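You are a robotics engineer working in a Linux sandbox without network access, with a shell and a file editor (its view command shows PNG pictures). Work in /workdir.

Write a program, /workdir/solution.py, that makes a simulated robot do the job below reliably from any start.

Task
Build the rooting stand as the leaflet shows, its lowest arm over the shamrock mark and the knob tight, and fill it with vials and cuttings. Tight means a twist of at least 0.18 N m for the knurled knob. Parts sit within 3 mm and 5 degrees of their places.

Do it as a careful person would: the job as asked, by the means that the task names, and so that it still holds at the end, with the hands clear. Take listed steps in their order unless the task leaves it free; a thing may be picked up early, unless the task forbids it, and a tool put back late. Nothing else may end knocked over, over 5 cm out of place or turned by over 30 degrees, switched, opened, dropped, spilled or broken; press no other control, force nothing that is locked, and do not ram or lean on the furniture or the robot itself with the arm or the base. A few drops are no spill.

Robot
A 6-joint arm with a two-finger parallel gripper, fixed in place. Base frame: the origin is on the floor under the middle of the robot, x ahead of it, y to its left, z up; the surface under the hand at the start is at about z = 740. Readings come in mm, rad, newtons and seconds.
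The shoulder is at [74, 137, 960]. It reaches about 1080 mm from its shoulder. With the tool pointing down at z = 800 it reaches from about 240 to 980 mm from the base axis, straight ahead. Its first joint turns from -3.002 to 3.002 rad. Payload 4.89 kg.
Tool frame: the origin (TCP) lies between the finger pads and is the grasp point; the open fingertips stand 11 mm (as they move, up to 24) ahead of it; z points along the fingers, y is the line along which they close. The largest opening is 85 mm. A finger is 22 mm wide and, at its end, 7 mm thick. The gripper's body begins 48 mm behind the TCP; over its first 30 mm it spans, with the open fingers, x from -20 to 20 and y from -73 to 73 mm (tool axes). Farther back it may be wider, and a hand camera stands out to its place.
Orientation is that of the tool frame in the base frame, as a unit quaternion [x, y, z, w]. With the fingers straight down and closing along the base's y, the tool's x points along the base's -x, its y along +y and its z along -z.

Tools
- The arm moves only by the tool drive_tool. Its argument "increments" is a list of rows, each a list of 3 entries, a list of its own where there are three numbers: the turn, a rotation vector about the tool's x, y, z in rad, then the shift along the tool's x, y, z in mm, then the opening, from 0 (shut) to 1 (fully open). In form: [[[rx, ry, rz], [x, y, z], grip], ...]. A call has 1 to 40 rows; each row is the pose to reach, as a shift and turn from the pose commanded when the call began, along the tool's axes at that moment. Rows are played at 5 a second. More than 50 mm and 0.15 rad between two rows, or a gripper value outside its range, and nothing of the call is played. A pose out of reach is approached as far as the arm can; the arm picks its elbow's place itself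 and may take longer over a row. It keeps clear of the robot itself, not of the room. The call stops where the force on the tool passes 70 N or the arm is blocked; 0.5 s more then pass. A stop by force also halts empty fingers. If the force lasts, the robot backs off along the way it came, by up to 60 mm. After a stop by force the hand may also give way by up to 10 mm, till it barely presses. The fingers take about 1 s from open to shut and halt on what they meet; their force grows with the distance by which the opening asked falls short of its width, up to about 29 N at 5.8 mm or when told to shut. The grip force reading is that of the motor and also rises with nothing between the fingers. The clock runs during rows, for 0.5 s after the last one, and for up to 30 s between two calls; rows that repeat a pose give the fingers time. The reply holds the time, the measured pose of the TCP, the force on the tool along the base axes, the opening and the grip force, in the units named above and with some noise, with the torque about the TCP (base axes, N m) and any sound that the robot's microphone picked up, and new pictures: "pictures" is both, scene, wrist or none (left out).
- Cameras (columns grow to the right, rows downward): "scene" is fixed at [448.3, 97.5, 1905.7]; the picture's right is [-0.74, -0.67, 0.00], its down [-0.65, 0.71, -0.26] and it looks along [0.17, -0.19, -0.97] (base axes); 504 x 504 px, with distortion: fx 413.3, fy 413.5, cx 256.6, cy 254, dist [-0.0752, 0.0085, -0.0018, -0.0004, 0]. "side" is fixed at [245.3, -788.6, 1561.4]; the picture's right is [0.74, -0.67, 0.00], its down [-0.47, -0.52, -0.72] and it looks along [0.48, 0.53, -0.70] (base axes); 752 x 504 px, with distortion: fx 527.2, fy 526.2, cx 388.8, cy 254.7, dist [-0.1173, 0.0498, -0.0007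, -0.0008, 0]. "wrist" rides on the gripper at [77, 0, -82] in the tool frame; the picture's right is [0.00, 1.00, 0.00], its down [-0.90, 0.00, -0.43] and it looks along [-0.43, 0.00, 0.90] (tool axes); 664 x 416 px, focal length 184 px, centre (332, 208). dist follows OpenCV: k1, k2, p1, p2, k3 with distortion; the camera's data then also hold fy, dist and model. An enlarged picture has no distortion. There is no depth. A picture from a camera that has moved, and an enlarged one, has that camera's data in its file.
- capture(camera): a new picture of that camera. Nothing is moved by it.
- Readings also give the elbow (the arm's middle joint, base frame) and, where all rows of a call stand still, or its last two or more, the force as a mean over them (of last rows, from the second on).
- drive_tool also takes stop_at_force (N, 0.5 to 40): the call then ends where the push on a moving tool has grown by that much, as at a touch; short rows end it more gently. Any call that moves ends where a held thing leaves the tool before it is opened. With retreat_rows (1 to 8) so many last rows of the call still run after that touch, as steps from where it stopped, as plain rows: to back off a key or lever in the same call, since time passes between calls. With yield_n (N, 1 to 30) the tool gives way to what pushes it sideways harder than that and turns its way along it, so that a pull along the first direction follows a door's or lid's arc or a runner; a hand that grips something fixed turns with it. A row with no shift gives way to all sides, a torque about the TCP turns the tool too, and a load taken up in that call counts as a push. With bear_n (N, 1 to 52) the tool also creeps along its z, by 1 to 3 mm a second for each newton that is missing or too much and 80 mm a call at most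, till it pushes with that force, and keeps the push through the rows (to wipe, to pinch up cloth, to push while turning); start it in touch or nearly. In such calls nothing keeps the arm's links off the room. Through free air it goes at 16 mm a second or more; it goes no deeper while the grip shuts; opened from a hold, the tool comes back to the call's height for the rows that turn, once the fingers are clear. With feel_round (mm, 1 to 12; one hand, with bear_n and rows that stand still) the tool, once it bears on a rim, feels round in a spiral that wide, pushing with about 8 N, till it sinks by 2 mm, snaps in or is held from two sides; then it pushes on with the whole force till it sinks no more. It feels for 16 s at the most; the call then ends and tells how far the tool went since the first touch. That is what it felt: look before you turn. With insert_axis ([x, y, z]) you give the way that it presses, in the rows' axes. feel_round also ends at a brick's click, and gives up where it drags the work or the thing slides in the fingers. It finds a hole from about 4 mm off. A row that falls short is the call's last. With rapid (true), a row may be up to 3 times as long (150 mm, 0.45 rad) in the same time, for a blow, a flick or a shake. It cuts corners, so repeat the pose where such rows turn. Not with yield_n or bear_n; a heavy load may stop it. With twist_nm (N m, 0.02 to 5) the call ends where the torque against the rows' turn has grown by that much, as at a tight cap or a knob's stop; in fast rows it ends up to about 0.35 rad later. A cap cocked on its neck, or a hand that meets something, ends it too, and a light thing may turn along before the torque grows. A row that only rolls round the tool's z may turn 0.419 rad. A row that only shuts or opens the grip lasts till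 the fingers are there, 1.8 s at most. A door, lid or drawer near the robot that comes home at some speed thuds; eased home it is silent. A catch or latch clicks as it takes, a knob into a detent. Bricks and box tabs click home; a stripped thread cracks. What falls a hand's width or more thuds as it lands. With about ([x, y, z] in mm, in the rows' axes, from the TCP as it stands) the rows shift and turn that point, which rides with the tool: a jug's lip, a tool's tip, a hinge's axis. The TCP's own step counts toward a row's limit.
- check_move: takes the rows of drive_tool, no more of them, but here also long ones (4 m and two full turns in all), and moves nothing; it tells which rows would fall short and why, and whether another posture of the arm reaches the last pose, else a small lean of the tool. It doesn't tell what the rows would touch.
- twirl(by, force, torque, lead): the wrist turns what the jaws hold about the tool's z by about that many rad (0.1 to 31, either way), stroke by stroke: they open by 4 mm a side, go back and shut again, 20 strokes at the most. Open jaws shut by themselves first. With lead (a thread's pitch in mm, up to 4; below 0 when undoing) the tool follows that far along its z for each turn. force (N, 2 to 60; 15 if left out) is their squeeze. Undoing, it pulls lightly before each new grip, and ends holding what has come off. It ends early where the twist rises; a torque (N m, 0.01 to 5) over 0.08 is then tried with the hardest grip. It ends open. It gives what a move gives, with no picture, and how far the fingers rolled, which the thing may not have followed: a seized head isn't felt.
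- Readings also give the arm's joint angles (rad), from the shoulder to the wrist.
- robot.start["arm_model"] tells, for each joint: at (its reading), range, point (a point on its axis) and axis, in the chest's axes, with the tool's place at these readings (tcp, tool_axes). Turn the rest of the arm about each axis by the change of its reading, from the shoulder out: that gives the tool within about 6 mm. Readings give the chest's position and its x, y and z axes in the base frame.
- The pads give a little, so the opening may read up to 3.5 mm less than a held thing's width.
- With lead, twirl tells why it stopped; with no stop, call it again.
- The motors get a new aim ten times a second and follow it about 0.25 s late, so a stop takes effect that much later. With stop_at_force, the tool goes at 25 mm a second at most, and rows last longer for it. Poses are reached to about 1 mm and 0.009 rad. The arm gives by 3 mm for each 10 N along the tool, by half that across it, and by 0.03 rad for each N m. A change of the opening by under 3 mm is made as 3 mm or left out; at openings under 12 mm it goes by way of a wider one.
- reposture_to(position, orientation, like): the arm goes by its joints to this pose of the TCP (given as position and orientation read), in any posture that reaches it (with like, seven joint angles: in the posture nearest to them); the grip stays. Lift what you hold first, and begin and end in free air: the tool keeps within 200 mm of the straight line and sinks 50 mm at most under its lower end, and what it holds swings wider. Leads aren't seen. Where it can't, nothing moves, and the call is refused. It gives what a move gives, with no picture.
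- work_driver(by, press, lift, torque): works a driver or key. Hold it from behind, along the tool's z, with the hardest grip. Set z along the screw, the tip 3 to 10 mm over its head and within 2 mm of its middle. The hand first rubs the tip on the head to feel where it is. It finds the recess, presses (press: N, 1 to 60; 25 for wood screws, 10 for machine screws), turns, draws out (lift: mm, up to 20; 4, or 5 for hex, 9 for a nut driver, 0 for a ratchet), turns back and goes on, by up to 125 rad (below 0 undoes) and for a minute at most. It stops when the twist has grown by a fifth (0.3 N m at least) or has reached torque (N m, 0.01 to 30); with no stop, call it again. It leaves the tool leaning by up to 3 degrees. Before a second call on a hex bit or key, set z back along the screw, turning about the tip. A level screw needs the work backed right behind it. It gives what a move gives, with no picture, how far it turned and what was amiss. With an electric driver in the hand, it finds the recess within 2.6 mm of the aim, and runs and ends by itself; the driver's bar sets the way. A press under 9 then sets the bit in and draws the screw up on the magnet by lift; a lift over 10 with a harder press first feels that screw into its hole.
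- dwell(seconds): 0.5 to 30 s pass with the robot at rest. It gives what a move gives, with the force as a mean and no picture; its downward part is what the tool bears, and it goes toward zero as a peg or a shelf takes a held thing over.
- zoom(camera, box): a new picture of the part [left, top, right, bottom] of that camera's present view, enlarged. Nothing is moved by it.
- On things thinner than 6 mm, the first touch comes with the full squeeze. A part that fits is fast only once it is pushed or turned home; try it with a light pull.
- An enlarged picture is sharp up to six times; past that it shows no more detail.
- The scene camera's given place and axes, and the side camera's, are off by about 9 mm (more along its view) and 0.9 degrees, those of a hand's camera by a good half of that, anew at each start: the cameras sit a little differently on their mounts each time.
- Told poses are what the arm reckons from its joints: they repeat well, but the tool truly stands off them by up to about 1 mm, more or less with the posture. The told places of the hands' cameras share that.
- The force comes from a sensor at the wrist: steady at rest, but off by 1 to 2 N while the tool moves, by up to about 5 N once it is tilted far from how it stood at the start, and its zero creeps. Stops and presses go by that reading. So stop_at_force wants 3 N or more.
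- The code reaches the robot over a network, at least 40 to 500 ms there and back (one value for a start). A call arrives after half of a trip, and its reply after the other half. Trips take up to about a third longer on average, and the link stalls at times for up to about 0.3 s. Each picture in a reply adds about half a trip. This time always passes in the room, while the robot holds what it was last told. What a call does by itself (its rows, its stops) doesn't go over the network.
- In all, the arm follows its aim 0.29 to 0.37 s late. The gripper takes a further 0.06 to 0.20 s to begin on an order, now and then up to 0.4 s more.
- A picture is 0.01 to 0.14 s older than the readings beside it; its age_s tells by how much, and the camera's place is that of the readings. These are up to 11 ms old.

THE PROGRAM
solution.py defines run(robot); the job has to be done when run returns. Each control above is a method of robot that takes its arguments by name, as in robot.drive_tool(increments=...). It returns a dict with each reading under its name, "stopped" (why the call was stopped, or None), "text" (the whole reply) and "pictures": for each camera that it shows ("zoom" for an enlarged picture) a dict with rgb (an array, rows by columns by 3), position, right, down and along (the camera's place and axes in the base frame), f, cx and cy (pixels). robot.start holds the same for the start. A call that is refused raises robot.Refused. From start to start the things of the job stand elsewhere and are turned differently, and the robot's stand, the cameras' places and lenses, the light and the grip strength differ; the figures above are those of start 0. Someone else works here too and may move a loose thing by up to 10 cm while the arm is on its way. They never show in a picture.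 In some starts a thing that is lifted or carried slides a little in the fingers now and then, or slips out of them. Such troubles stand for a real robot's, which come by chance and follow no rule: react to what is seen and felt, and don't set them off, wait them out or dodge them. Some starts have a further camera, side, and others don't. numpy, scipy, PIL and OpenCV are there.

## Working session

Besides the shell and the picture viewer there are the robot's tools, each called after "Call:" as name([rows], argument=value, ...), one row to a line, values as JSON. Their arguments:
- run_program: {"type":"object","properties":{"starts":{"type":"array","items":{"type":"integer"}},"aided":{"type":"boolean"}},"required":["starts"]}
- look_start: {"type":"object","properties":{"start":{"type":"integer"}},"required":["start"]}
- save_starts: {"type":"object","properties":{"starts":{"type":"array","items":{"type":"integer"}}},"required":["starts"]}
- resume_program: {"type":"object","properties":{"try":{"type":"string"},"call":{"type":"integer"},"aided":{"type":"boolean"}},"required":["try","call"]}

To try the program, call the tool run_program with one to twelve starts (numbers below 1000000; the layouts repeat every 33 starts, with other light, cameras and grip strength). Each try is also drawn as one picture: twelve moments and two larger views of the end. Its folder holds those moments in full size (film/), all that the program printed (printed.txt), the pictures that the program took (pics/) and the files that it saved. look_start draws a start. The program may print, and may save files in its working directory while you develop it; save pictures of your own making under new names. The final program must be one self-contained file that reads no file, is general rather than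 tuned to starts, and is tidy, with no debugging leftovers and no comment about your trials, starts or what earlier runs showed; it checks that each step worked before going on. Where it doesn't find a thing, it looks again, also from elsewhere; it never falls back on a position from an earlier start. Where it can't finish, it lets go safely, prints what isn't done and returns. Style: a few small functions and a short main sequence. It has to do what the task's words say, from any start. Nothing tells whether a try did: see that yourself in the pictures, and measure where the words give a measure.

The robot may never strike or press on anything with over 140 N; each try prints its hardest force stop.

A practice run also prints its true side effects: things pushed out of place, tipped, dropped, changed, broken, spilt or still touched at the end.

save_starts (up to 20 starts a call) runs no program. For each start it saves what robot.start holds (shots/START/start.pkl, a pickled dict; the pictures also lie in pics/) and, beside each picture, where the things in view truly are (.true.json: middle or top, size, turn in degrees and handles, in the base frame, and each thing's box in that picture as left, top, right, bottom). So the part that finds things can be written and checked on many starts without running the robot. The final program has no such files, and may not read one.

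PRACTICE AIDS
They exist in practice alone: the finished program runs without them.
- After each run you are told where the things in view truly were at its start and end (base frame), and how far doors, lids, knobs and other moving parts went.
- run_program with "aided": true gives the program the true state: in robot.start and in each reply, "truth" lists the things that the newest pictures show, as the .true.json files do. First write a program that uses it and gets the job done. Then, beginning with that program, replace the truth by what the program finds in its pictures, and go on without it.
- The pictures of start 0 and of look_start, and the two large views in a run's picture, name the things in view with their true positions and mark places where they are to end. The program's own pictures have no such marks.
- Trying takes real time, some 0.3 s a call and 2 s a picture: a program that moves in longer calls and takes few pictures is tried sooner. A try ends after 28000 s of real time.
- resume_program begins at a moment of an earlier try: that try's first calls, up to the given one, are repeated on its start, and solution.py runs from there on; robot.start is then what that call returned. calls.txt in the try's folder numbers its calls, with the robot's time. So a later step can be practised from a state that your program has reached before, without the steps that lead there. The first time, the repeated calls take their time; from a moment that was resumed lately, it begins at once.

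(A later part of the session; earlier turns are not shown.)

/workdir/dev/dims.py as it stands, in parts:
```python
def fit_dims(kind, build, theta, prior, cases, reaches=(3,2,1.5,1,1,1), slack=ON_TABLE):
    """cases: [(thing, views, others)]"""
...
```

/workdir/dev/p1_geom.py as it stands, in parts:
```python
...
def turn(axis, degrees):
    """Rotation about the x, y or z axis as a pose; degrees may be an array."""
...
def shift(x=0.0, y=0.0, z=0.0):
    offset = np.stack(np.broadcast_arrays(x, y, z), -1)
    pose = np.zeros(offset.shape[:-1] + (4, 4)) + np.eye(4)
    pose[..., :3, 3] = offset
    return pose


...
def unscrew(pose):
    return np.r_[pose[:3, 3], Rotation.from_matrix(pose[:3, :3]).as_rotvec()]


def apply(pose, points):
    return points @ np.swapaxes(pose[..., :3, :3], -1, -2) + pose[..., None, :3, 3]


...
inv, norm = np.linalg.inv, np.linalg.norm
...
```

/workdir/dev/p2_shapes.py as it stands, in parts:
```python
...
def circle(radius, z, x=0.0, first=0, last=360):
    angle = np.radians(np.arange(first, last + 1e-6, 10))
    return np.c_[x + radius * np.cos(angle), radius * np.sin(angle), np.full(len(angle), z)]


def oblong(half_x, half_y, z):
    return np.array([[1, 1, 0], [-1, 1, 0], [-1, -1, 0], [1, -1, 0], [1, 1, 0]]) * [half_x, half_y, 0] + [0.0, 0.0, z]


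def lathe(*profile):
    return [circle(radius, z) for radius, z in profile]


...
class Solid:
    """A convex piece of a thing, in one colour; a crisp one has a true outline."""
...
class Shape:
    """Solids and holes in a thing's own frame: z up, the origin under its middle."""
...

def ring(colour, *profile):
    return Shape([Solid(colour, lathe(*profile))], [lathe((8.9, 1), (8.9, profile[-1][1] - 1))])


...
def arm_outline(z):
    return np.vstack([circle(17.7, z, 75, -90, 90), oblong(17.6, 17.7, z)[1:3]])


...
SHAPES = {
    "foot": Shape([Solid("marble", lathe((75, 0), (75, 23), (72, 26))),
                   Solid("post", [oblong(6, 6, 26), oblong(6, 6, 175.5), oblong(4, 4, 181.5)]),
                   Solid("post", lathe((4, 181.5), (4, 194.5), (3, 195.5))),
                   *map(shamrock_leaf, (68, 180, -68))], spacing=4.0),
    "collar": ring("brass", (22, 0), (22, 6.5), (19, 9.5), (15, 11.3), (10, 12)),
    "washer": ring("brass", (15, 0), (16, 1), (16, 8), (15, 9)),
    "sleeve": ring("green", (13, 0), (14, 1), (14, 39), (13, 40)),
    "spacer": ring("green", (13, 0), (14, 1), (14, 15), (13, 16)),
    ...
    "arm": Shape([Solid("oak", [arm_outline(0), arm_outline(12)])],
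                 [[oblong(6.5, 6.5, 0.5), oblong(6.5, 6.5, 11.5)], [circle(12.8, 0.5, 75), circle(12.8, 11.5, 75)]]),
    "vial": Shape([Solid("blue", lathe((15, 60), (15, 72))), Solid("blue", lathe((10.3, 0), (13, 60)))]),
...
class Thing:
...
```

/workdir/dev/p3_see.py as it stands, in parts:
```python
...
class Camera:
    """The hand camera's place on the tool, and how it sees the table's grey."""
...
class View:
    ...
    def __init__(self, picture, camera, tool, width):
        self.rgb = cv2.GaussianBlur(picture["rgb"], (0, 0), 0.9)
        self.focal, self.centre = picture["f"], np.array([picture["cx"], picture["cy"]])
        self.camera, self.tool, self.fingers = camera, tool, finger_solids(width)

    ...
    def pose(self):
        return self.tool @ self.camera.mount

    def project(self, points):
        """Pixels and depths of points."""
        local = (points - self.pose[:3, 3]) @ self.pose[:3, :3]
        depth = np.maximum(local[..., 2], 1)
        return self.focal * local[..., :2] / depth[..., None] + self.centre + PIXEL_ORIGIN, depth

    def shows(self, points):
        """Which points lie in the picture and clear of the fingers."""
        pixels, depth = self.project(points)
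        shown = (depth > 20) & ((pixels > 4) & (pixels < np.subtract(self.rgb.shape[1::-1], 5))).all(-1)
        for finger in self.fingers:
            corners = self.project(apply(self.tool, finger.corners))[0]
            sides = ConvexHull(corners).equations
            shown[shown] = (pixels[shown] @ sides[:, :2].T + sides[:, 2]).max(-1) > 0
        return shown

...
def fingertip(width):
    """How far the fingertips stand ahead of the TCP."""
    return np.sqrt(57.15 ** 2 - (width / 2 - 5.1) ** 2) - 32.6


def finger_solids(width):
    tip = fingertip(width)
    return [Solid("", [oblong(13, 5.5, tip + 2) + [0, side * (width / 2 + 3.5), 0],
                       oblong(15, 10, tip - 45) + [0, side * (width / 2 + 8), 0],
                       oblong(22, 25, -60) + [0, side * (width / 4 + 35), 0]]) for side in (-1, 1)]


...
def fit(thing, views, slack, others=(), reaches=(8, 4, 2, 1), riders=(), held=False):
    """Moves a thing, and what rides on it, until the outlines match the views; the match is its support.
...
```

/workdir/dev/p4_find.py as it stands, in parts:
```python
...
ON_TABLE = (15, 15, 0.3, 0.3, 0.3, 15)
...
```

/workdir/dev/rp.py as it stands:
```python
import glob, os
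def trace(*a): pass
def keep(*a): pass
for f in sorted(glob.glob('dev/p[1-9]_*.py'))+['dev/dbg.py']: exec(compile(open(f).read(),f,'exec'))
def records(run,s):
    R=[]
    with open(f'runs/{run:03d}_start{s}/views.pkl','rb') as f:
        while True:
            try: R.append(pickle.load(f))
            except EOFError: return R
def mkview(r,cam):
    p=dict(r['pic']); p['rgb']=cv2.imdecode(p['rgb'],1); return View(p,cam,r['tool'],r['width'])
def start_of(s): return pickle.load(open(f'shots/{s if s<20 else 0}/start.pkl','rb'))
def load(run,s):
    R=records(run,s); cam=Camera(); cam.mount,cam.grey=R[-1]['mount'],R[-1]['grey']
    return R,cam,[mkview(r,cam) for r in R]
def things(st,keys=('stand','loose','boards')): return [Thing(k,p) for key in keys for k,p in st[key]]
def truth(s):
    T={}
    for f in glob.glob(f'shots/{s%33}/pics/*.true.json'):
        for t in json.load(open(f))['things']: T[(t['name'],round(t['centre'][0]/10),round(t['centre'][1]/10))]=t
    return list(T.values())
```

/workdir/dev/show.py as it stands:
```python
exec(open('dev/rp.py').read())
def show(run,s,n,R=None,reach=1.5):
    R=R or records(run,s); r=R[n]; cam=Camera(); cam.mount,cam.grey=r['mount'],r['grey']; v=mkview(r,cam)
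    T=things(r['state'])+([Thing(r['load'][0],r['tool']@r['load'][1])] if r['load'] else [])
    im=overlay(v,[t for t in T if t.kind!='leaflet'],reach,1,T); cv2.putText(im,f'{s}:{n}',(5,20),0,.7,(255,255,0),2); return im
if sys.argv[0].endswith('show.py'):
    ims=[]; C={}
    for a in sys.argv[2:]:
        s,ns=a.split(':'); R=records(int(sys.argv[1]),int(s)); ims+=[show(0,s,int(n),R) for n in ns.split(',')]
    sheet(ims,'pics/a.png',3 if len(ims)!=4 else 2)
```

```bash
cd /workdir && tail -42 runs/013_start7/trace.txt | cut -c1-1200; echo; grep "twirl" runs/013_start2/trace.txt | sed 's/.*chest axes[^|]*|//' ; cat runs/013_start7/printed.txt | tail
```

```text
 584 load 0.83 [0.1, 0.0, 0.45] [-0.0, 0.24, 0.01]
 586   play 6 [316.10 424.60 978.90] miss [-0.35, -0.25, 0.14] [0.15, 0.03, -0.3] F [0.8, -0.5, 1.2] T [-0.06 -0.03 0.03] w 31.60 t 600.60  
 588   play 4 [316.30 424.70 966.70] miss [0.19, -0.03, -0.46] [-0.24, 0.05, -0.02] F [1.2, 0.0, 1.6] T [-0.17 0.01 0.11] w 31.60 t 602.40  
 599   play 18 5 [316.00 424.90 939.60] miss [1.75, -0.16, -1.58] [-0.24, 0.05, -0.02] F [0.8, 0.6, 2.5] T [-0.18 0.01 0.11] w 31.60 t 607.20 stopped in row 18: the force on the tool changed by as much as was asked; the commanded pose now lies on the row's line, as far along as the tool got 
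 599 slid [-0.22, 0.03, -0.14] [-0.4, 0.6, 0.9]
 605   play 3 [316.00 424.90 939.60] miss [0.0, -0.0, 0.0] [-0.0, 0.0, -0.0] F [0.9, 0.5, 1.2] T [-0.15 0.00 0.11] w 45.60 t 609.00  
 607   play 7 [334.30 398.70 971.20] miss [-0.71, 0.29, 0.06] [0.34, -0.17, -0.03] F [0.3, 0.2, 1.0] T [-0.10 -0.04 0.00] w 45.60 t 611.40  
 607 view 81
 607 seated washer 0.76 [0.38, 0.22, -0.24] [-0.02, -0.05, -0.07]
 607 STEP 10 knob 0
 608 choice knob [272.0, 603.0, 751.0] cost 0.80 grip 0.67 place 0.01 tilt 0 at [-0.0, 0.0, 28.0]
 611   play 23 [272.30 604.40 892.50] miss [-0.83, 0.4, 0.02] [-0.21, -0.1, 0.35] F [0.2, 1.1, 0.9] T [-0.15 0.01 0.02] w 45.60 t 618.10  
 611 view 82
 611 hover 0.87 [0.1, 0.45, 0.0] []
 613   play 6 [271.70 602.70 812.40] miss [1.27, -0.41, 0.12] [0.46, 0.1, -0.21] F [0.7, 1.1, 1.0] T [-0.15 0.09 0.00] w 45.60 t 620.80  
 613 view 83
 613 front 0.72 [0.4, 0.26, -0.0]
 614   play 4 [272.40 604.50 797.80] miss [-0.59, 0.46, -0.28] [-0.2, 0.16, -0.16] F [0.8, 0.2, 0.8] T [-0.03 0.11 0.01] w 45.60 t 623.10  
 616   play 8 5 [273.00 603.80 767.60] miss [-0.32, -0.42, -0.08] [-0.29, -0.15, -0.06] F [0.6, 0.4, 0.9] T [-0.07 0.07 0.01] w 45.60 t 625.60  
 617   play 3 [273.00 603.80 767.80] miss [-0.0, 0.0, -0.2] [-0.0, -0.0, -0.0] F [0.7, 0.8, 0.9] T [-0.11 0.09 0.02] w 31.60 t 627.60  
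 621   play 10 12 [272.90 603.70 812.70] miss [0.14, 0.03, 0.1] [-0.0, 0.0, -0.0] F [0.1, 0.3, 0.5] T [-0.05 0.00 -0.02] w 31.60 t 630.60  
 625   play 15 [345.90 460.00 1002.80] miss [-1.02, 1.12, -0.28] [-0.13, 0.22, 0.18] F [0.5, 1.1, -0.2] T [-0.17 0.07 -0.01] w 31.60 t 634.80  
 626 view 84
 628   play 6 [274.00 408.00 1002.40] miss [0.73, -0.17, 0.31] [0.22, -0.09, 0.18] F [0.2, 1.0, 0.6] T [-0.15 0.02 -0.01] w 31.60 t 637.50  
 629 view 85
 630 stand 0.70 [0.65, 0.02, -0.44] 0.13
 631 view 86
 631 load 0.78 [1.19, -0.03, -1.54] [0.01, -0.32, 0.01]
 633   play 6 [308.50 435.40 978.20] miss [-0.62, 0.17, 0.41] [-0.13, -0.09, -0.35] F [0.2, 0.1, 0.7] T [-0.03 0.01 0.00] w 31.60 t 641.00  
 635   play 4 [309.60 434.90 965.70] miss [0.42, -0.45, -0.08] [0.08, 0.31, 0.16] F [0.1, 0.5, 0.2] T [-0.07 0.00 0.00] w 31.60 t 642.80  
 642   play 14 4 [309.20 434.60 962.10] miss [0.49, 0.07, -9.48] [0.08, 0.31, 0.16] F [0.7, 0.8, 1.5] T [-0.16 0.06 0.02] w 31.60 t 645.00 stopped in row 7: the force on the tool changed by as much as was asked; the commanded pose now lies on the row's line, as far along as the tool got 
 931 twirl clock: 715.1 | position: [310.5, 432.4, 957.8] | orientation: [0.792, 0.61, -0.005, 0.0] | force: [0.6, 0.3, 0.1] | mean force: [0.23, 0.23, 0.42] | wrist_torque: [-0.04, 0.07, -0.01] | width: 47.6 | finger_force: 0.0 | joint angles: [0.773, 0.086, 0.0, 1.97, 2.046, 1.567, 2.602] | elbow: [80.9, 30.0, 1383.0] | chest position: [0.1, -0.1, 960.2] | chest axes: [[1.0, 0.0, 0.0], [0.0, 1.0, 0.0], [0.0, 0.0, 1.0]] | fingers rolled: 19.722 | strokes: 7 [1.51, -2.59, 9.69]
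1133 twirl clock: 782.6 | position: [310.5, 432.7, 955.6] | orientation: [0.787, 0.616, -0.004, -0.004] | force: [0.8, 1.2, 1.2] | mean force: [0.63, 0.83, 0.83] | wrist_torque: [-0.17, 0.11, 0.01] | width: 47.6 | finger_force: 0.1 | joint angles: [0.77, 0.089, 0.0, 1.974, 2.054, 1.562, 2.583] | elbow: [82.0, 30.9, 1383.0] | chest position: [0.1, -0.1, 960.2] | chest axes: [[1.0, 0.0, 0.0], [0.0, 1.0, 0.0], [0.0, 0.0, 1.0]] | fingers rolled: 15.708 | strokes: 6 [1.51, -2.29, 7.49]
1222 twirl clock: 831.2 | position: [310.5, 432.7, 954.6] | orientation: [-0.427, 0.904, 0.002, -0.007] | force: [0.2, 0.3, 0.0] | mean force: [0.34, 0.38, 0.28] | wrist_torque: [-0.05, 0.02, 0.0] | width: 47.3 | finger_force: 0.0 | joint angles: [0.77, 0.091, 0.0, 1.974, 2.053, 1.562, -0.113] | elbow: [82.8, 32.1, 1382.9] | chest position: [0.1, -0.1, 960.2] | chest axes: [[1.0, 0.0, 0.0], [0.0, 1.0, 0.0], [0.0, 0.0, 1.0]] | fingers rolled: 6.632 | strokes: 5 | stopped: the twist at the wrist rose to the torque asked for [1.51, -2.29, 6.49]
1226   play 6 15 [310.50 432.80 957.70] miss [-0.33, -0.16, 22.91] [-0.0, -0.0, 0.0] F [1.6, 2.4, -9.6] T [-0.07 0.05 0.01] w 31.60 t 833.00 stopped in row 5: the force on the tool changed by as much as was asked; the commanded pose now lies on the row's line, as far along as the tool got 
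1226 SETBACK it did not go home
1226 STEP 10 knob 1
1229 SETBACK none can be taken
1229 STEP 10 knob 2
1232 SETBACK none can be taken
1232 STEP 10 knob 3
1235 SETBACK none can be taken

 fingers rolled: 16.581 | strokes: 6 [-0.33, 1.2, 13.21]
 fingers rolled: 15.708 | strokes: 6 [-0.13, 1.6, 10.91]
 fingers rolled: 7.051 | strokes: 5 | stopped: the twist at the wrist rose to the torque asked for [-0.63, 1.3, 8.61]
8 arm the way was blocked
10 knob it did not go home
10 knob none can be taken
10 knob none can be taken
10 knob none can be taken
```

View /workdir/runs/013_start7/film.png

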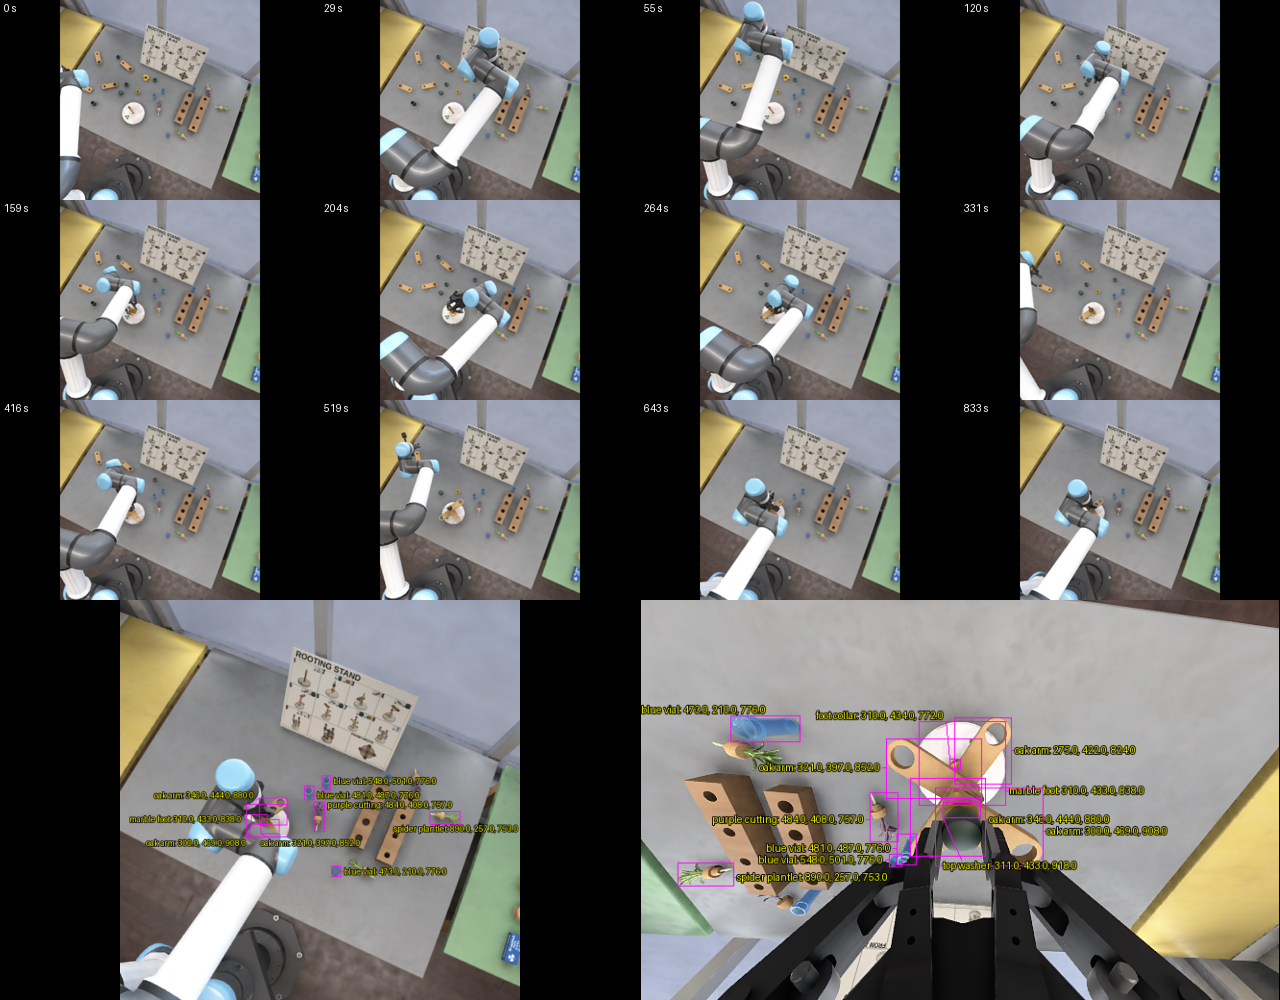

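```bash
cd /workdir && python3 - <<'E'
import re
s=open('dev/p3_see.py').read()
s=s.replace('''def finger_solids(width):
    tip = fingertip(width)
    return [Solid("", [oblong(13, 5.5, tip + 2) + [0, side * (width / 2 + 3.5), 0],
                       oblong(15, 10, tip - 45) + [0, side * (width / 2 + 8), 0],
                       oblong(22, 25, -60) + [0, side * (width / 4 + 35), 0]]) for side in (-1, 1)]
''','''def gripper_solids(width):
    """The two fingers and the palm."""
    tip = fingertip(width)
    return [Solid("", [oblong(13, 5.5, tip + 2) + [0, side * (width / 2 + 3.5), 0],
                       oblong(15, 10, tip - 45) + [0, side * (width / 2 + 8), 0],
                       oblong(22, 25, -60) + [0, side * (width / 4 + 35), 0]])
            for side in (-1, 1)] + [Solid("", [oblong(22, 45, -46), oblong(30, 45, -80)])]
''')
s=s.replace("self.camera, self.tool, self.fingers = camera, tool, finger_solids(width)","self.camera, self.tool, self.gripper = camera, tool, gripper_solids(width)")
s=s.replace('''lie in the picture and clear of the fingers."""''','''lie in the picture and clear of the gripper."""''')
s=s.replace('''        for finger in self.fingers:
            corners = self.project(apply(self.tool, finger.corners))[0]''','''        for solid in self.gripper:
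            corners = self.project(apply(self.tool, solid.corners))[0]''')
open('dev/p3_see.py','w').write(s)
E
cat > dev/t8.py <<'E'
exec(open('dev/rp.py').read()); exec(open('dev/dims.py').read())
def tagged(run,s,tag):
    L=open(f'runs/{run:03d}_start{s}/trace.txt').read().split('\n'); out=[]; kind=None; last=None
    for l in L:
        w=l.split()
        if len(w)<2: continue
        if w[1]=='STEP': kind=w[3]
        if w[1]=='view': last=int(w[2])
        if w[1]==tag: out.append((kind,last))
    return out
def cam_of(r):
    cam=Camera(); cam.mount,cam.grey=r['mount'],r['grey']; return cam
if sys.argv[0].endswith('t8.py'):
  C={}
  for s in (2,7):
    R=records(13,s)
    for kind,n in tagged(13,s,'front'):
        V=[mkview(R[k],cam_of(R[n])) for k in (n-1,n)]; T=things(R[n]['state'])
        t=min([t for t in T if t.kind==kind],key=lambda t:norm(t.middle-R[n]['tool'][:3,3]))
        fit(t,V[1:],ON_TABLE,T,(4,2,1))
        if t.support>.5: C.setdefault(kind,[]).append((t,V,[o for o in T if o is not t]))
  def arm(R,hw,back,L,sq,rh,h):
    o=lambda z:np.vstack([circle(R,z,L,-90,90),oblong(back,hw,z)[1:3]])
    return Shape([Solid('oak',[o(0),o(h)])],[[oblong(sq,sq,.5),oblong(sq,sq,h-.5)],[circle(rh,.5,L),circle(rh,h-.5,L)]],spacing=8)
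  fit_dims('arm',arm,[17.7,17.7,17.6,75,6.5,12.8,12],[1,1,1,1,1,1,.01],C['arm'])
  for k,R,h in (('washer',16,9),('spacer',14,16),('sleeve',14,40)):
    fit_dims(k,lambda R,r,h:Shape([Solid(SHAPES[k].colour,lathe((R-1,0),(R,1),(R,h-1),(R-1,h)))],[lathe((r,1),(r,h-1))],spacing=8),[R,8.9,h],[1,1,.01],C[k])
  fit_dims('collar',lambda R,r:Shape([Solid('brass',lathe((R,0),(R,6.5),(19,9.5),(15,11.3),(10,12)))],[lathe((r,1),(r,11))],spacing=8),[22,8.9],[1,1],C['collar'])
E
python3 dev/t8.py
```

```text
arm [17.55 18.   17.45 74.97  6.61 12.63 12.  ] +- [0.08 0.09 0.12 0.13 0.06 0.06 0.01] support 0.91
washer [15.5   9.68  9.  ] +- [0.06 0.1  0.01] support 0.86
spacer [13.97  9.01 16.  ] +- [0.03 0.05 0.01] support 0.81
sleeve [13.93  9.09 40.  ] +- [0.05 0.21 0.01] support 0.84
collar [22.19  9.89] +- [0.06 0.12] support 0.81
```

```bash
cd /workdir && python3 - <<'E'
s=open('dev/p2_shapes.py').read()
s=s.replace('''def ring(colour, *profile):
    return Shape([Solid(colour, lathe(*profile))], [lathe((8.9, 1), (8.9, profile[-1][1] - 1))])''','''def ring(colour, bore, *profile):
    return Shape([Solid(colour, lathe(*profile))], [lathe((bore, 1), (bore, profile[-1][1] - 1))])''')
s=s.replace('ring("brass", (22, 0)','ring("brass", 9.7, (22, 0)').replace('ring("brass", (15, 0), (16, 1), (16, 8), (15, 9))','ring("brass", 9.6, (14.7, 0), (15.7, 1), (15.7, 8), (14.7, 9))').replace('ring("green", (13','ring("green", 9, (13')
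s=s.replace("circle(17.7, z, 75, -90, 90), oblong(17.6, 17.7, z)","circle(17.7, z, 75, -90, 90), oblong(17.5, 17.9, z)").replace("circle(12.8, 0.5, 75), circle(12.8, 11.5, 75)","circle(12.7, 0.5, 75), circle(12.7, 11.5, 75)")
open('dev/p2_shapes.py','w').write(s)
E
grep -B1 "seated arm" runs/013_start7/trace.txt | grep view; grep -B2 " stand " runs/013_start7/trace.txt | grep view | tr '\n' ' '; python3 dev/show.py 13 7:49,54,61,66,72,84
```

```text
 226 view 37
 314 view 49
 420 view 61
 561 view 75
 124 view 23  160 view 29  209 view 35  251 view 41  299 view 47  335 view 53  384 view 59  437 view 65  496 view 71  511 view 73  583 view 79  629 view 85 
```

View /workdir/pics/a.png

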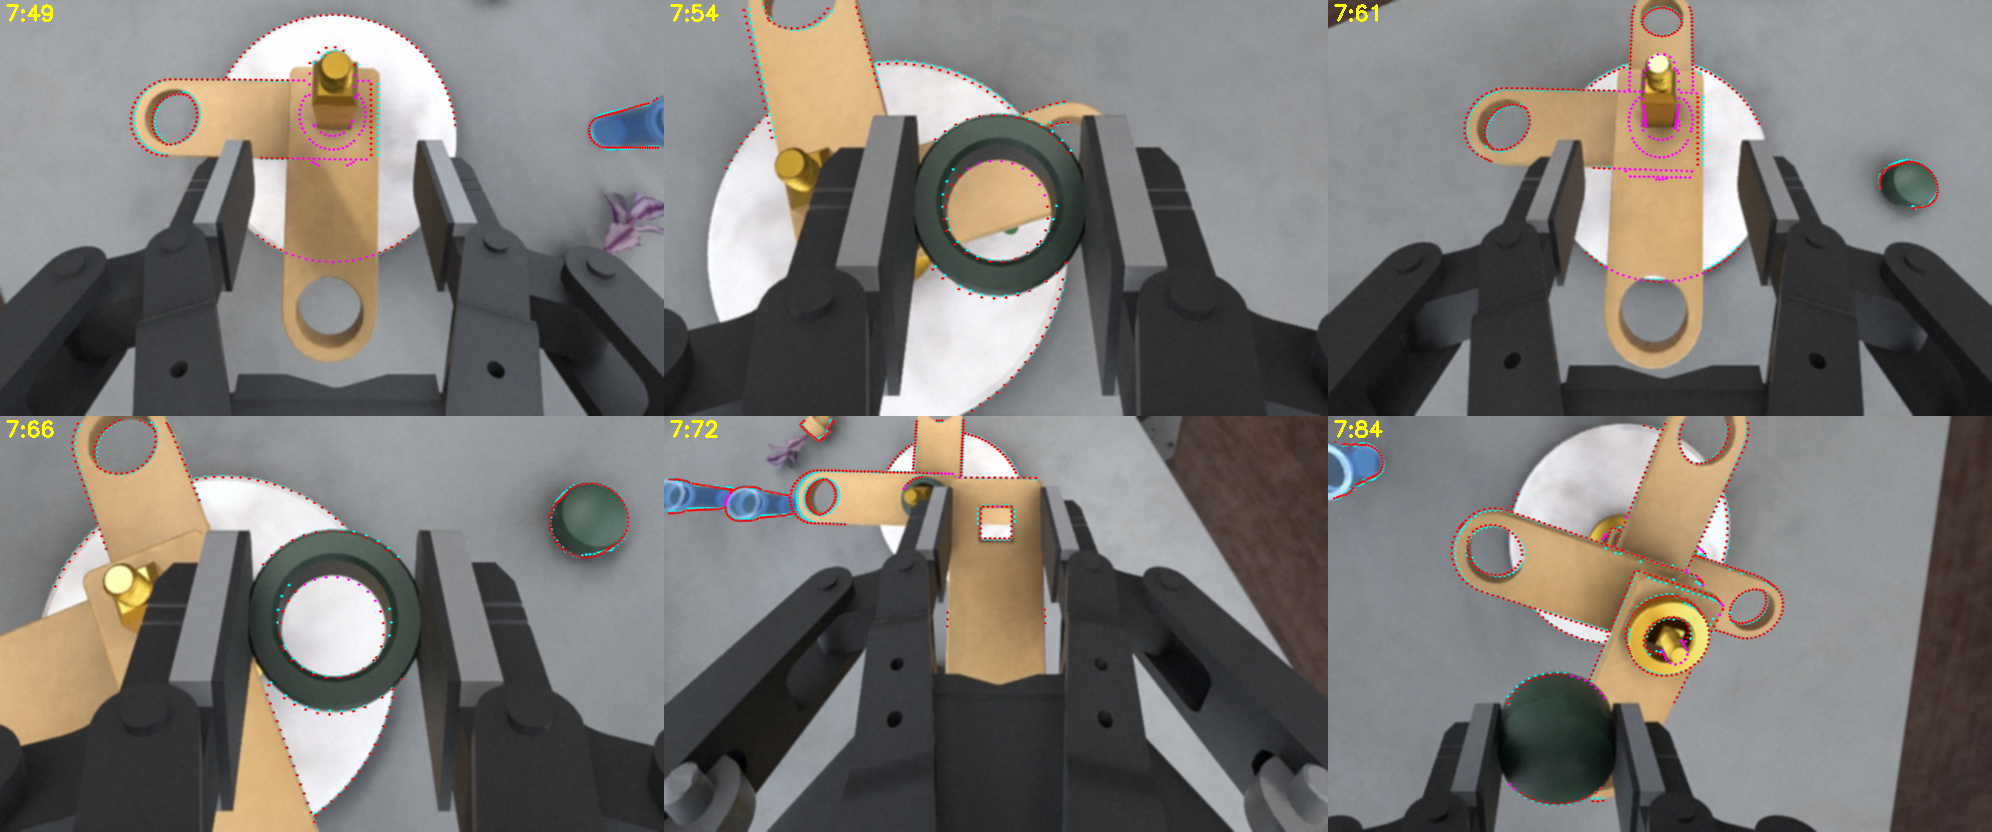

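```bash
cd /workdir && cat > dev/t9.py <<'E'
exec(open('dev/t8.py').read())
for s,sets in ((7,((40,41),(52,53),(64,65),(78,79),(84,85))),):
    R=records(13,s)
    for ns in sets:
        V=[mkview(R[k],cam_of(R[k])) for k in ns]; r=R[ns[-1]]; T=things(r['state']); foot=T[0]
        held=[Thing(r['load'][0],r['tool']@r['load'][1])]
        out=[]
        for t in [t for t in things(r['state'],('stand',)) if t.kind=='arm']:
            k=round((t.pose[2,3]-foot.pose[2,3]-78)/28); nom=foot.pose@shift(z=78+28*k)@turn('z',90*k)
            fit(t,V,(2,2,4,5,5,3),[o for o in T if norm(o.pose-t.pose)>1e-6]+held,(4,3,2,1)); o=unscrew(inv(nom)@t.pose)
            out.append('%d %.2f %s %s'%(k,t.support,o[:3].round(1),np.degrees(o[3:]).round(1)))
        print(ns,' | '.join(out))
E
python3 dev/t9.py
```

```text
(40, 41) 0 0.89 [-0.6  0.5 -1.3] [-0.8  3.8  0.2]
(52, 53) 0 0.94 [-0.1  1.2 -1. ] [ 0.2  0.3 -1.1] | 1 0.91 [ 0.1 -0.1  0.4] [ 0.1  4.6 -0.9]
(64, 65) 0 0.89 [ 1.   0.8 -2.8] [-0.5 -0.2 -1.2] | 1 0.82 [ 0.6 -0.6  1.4] [ 0.2  1.1 -1. ] | 2 0.95 [-0.3  0.1 -1.4] [-0.5 -0.7 -1.1]
(78, 79) 0 0.69 [ 0.4  0.3 -1. ] [ 0.  -0.9 -0.8] | 1 0.71 [-0.3 -0.5  0.2] [-1.   0.2 -0.5] | 2 0.91 [-0.6 -0.2  0.8] [-0.5  1.4 -0.4] | 3 0.94 [-0.3  0.4  0.5] [ 2.5  4.6 -0.9]
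(84, 85) 0 0.95 [ 1.   0.2 -2. ] [-0.5 -0.9 -0.8] | 1 0.92 [ 0.1 -0.7 -1.3] [-0.1  0.2 -0.7] | 2 0.87 [-1.   0.1 -1.3] [ 0.1  0.3 -1. ] | 3 0.50 [ 1.4  0.7 -0.6] [-1.4  1.4 -1. ]
```

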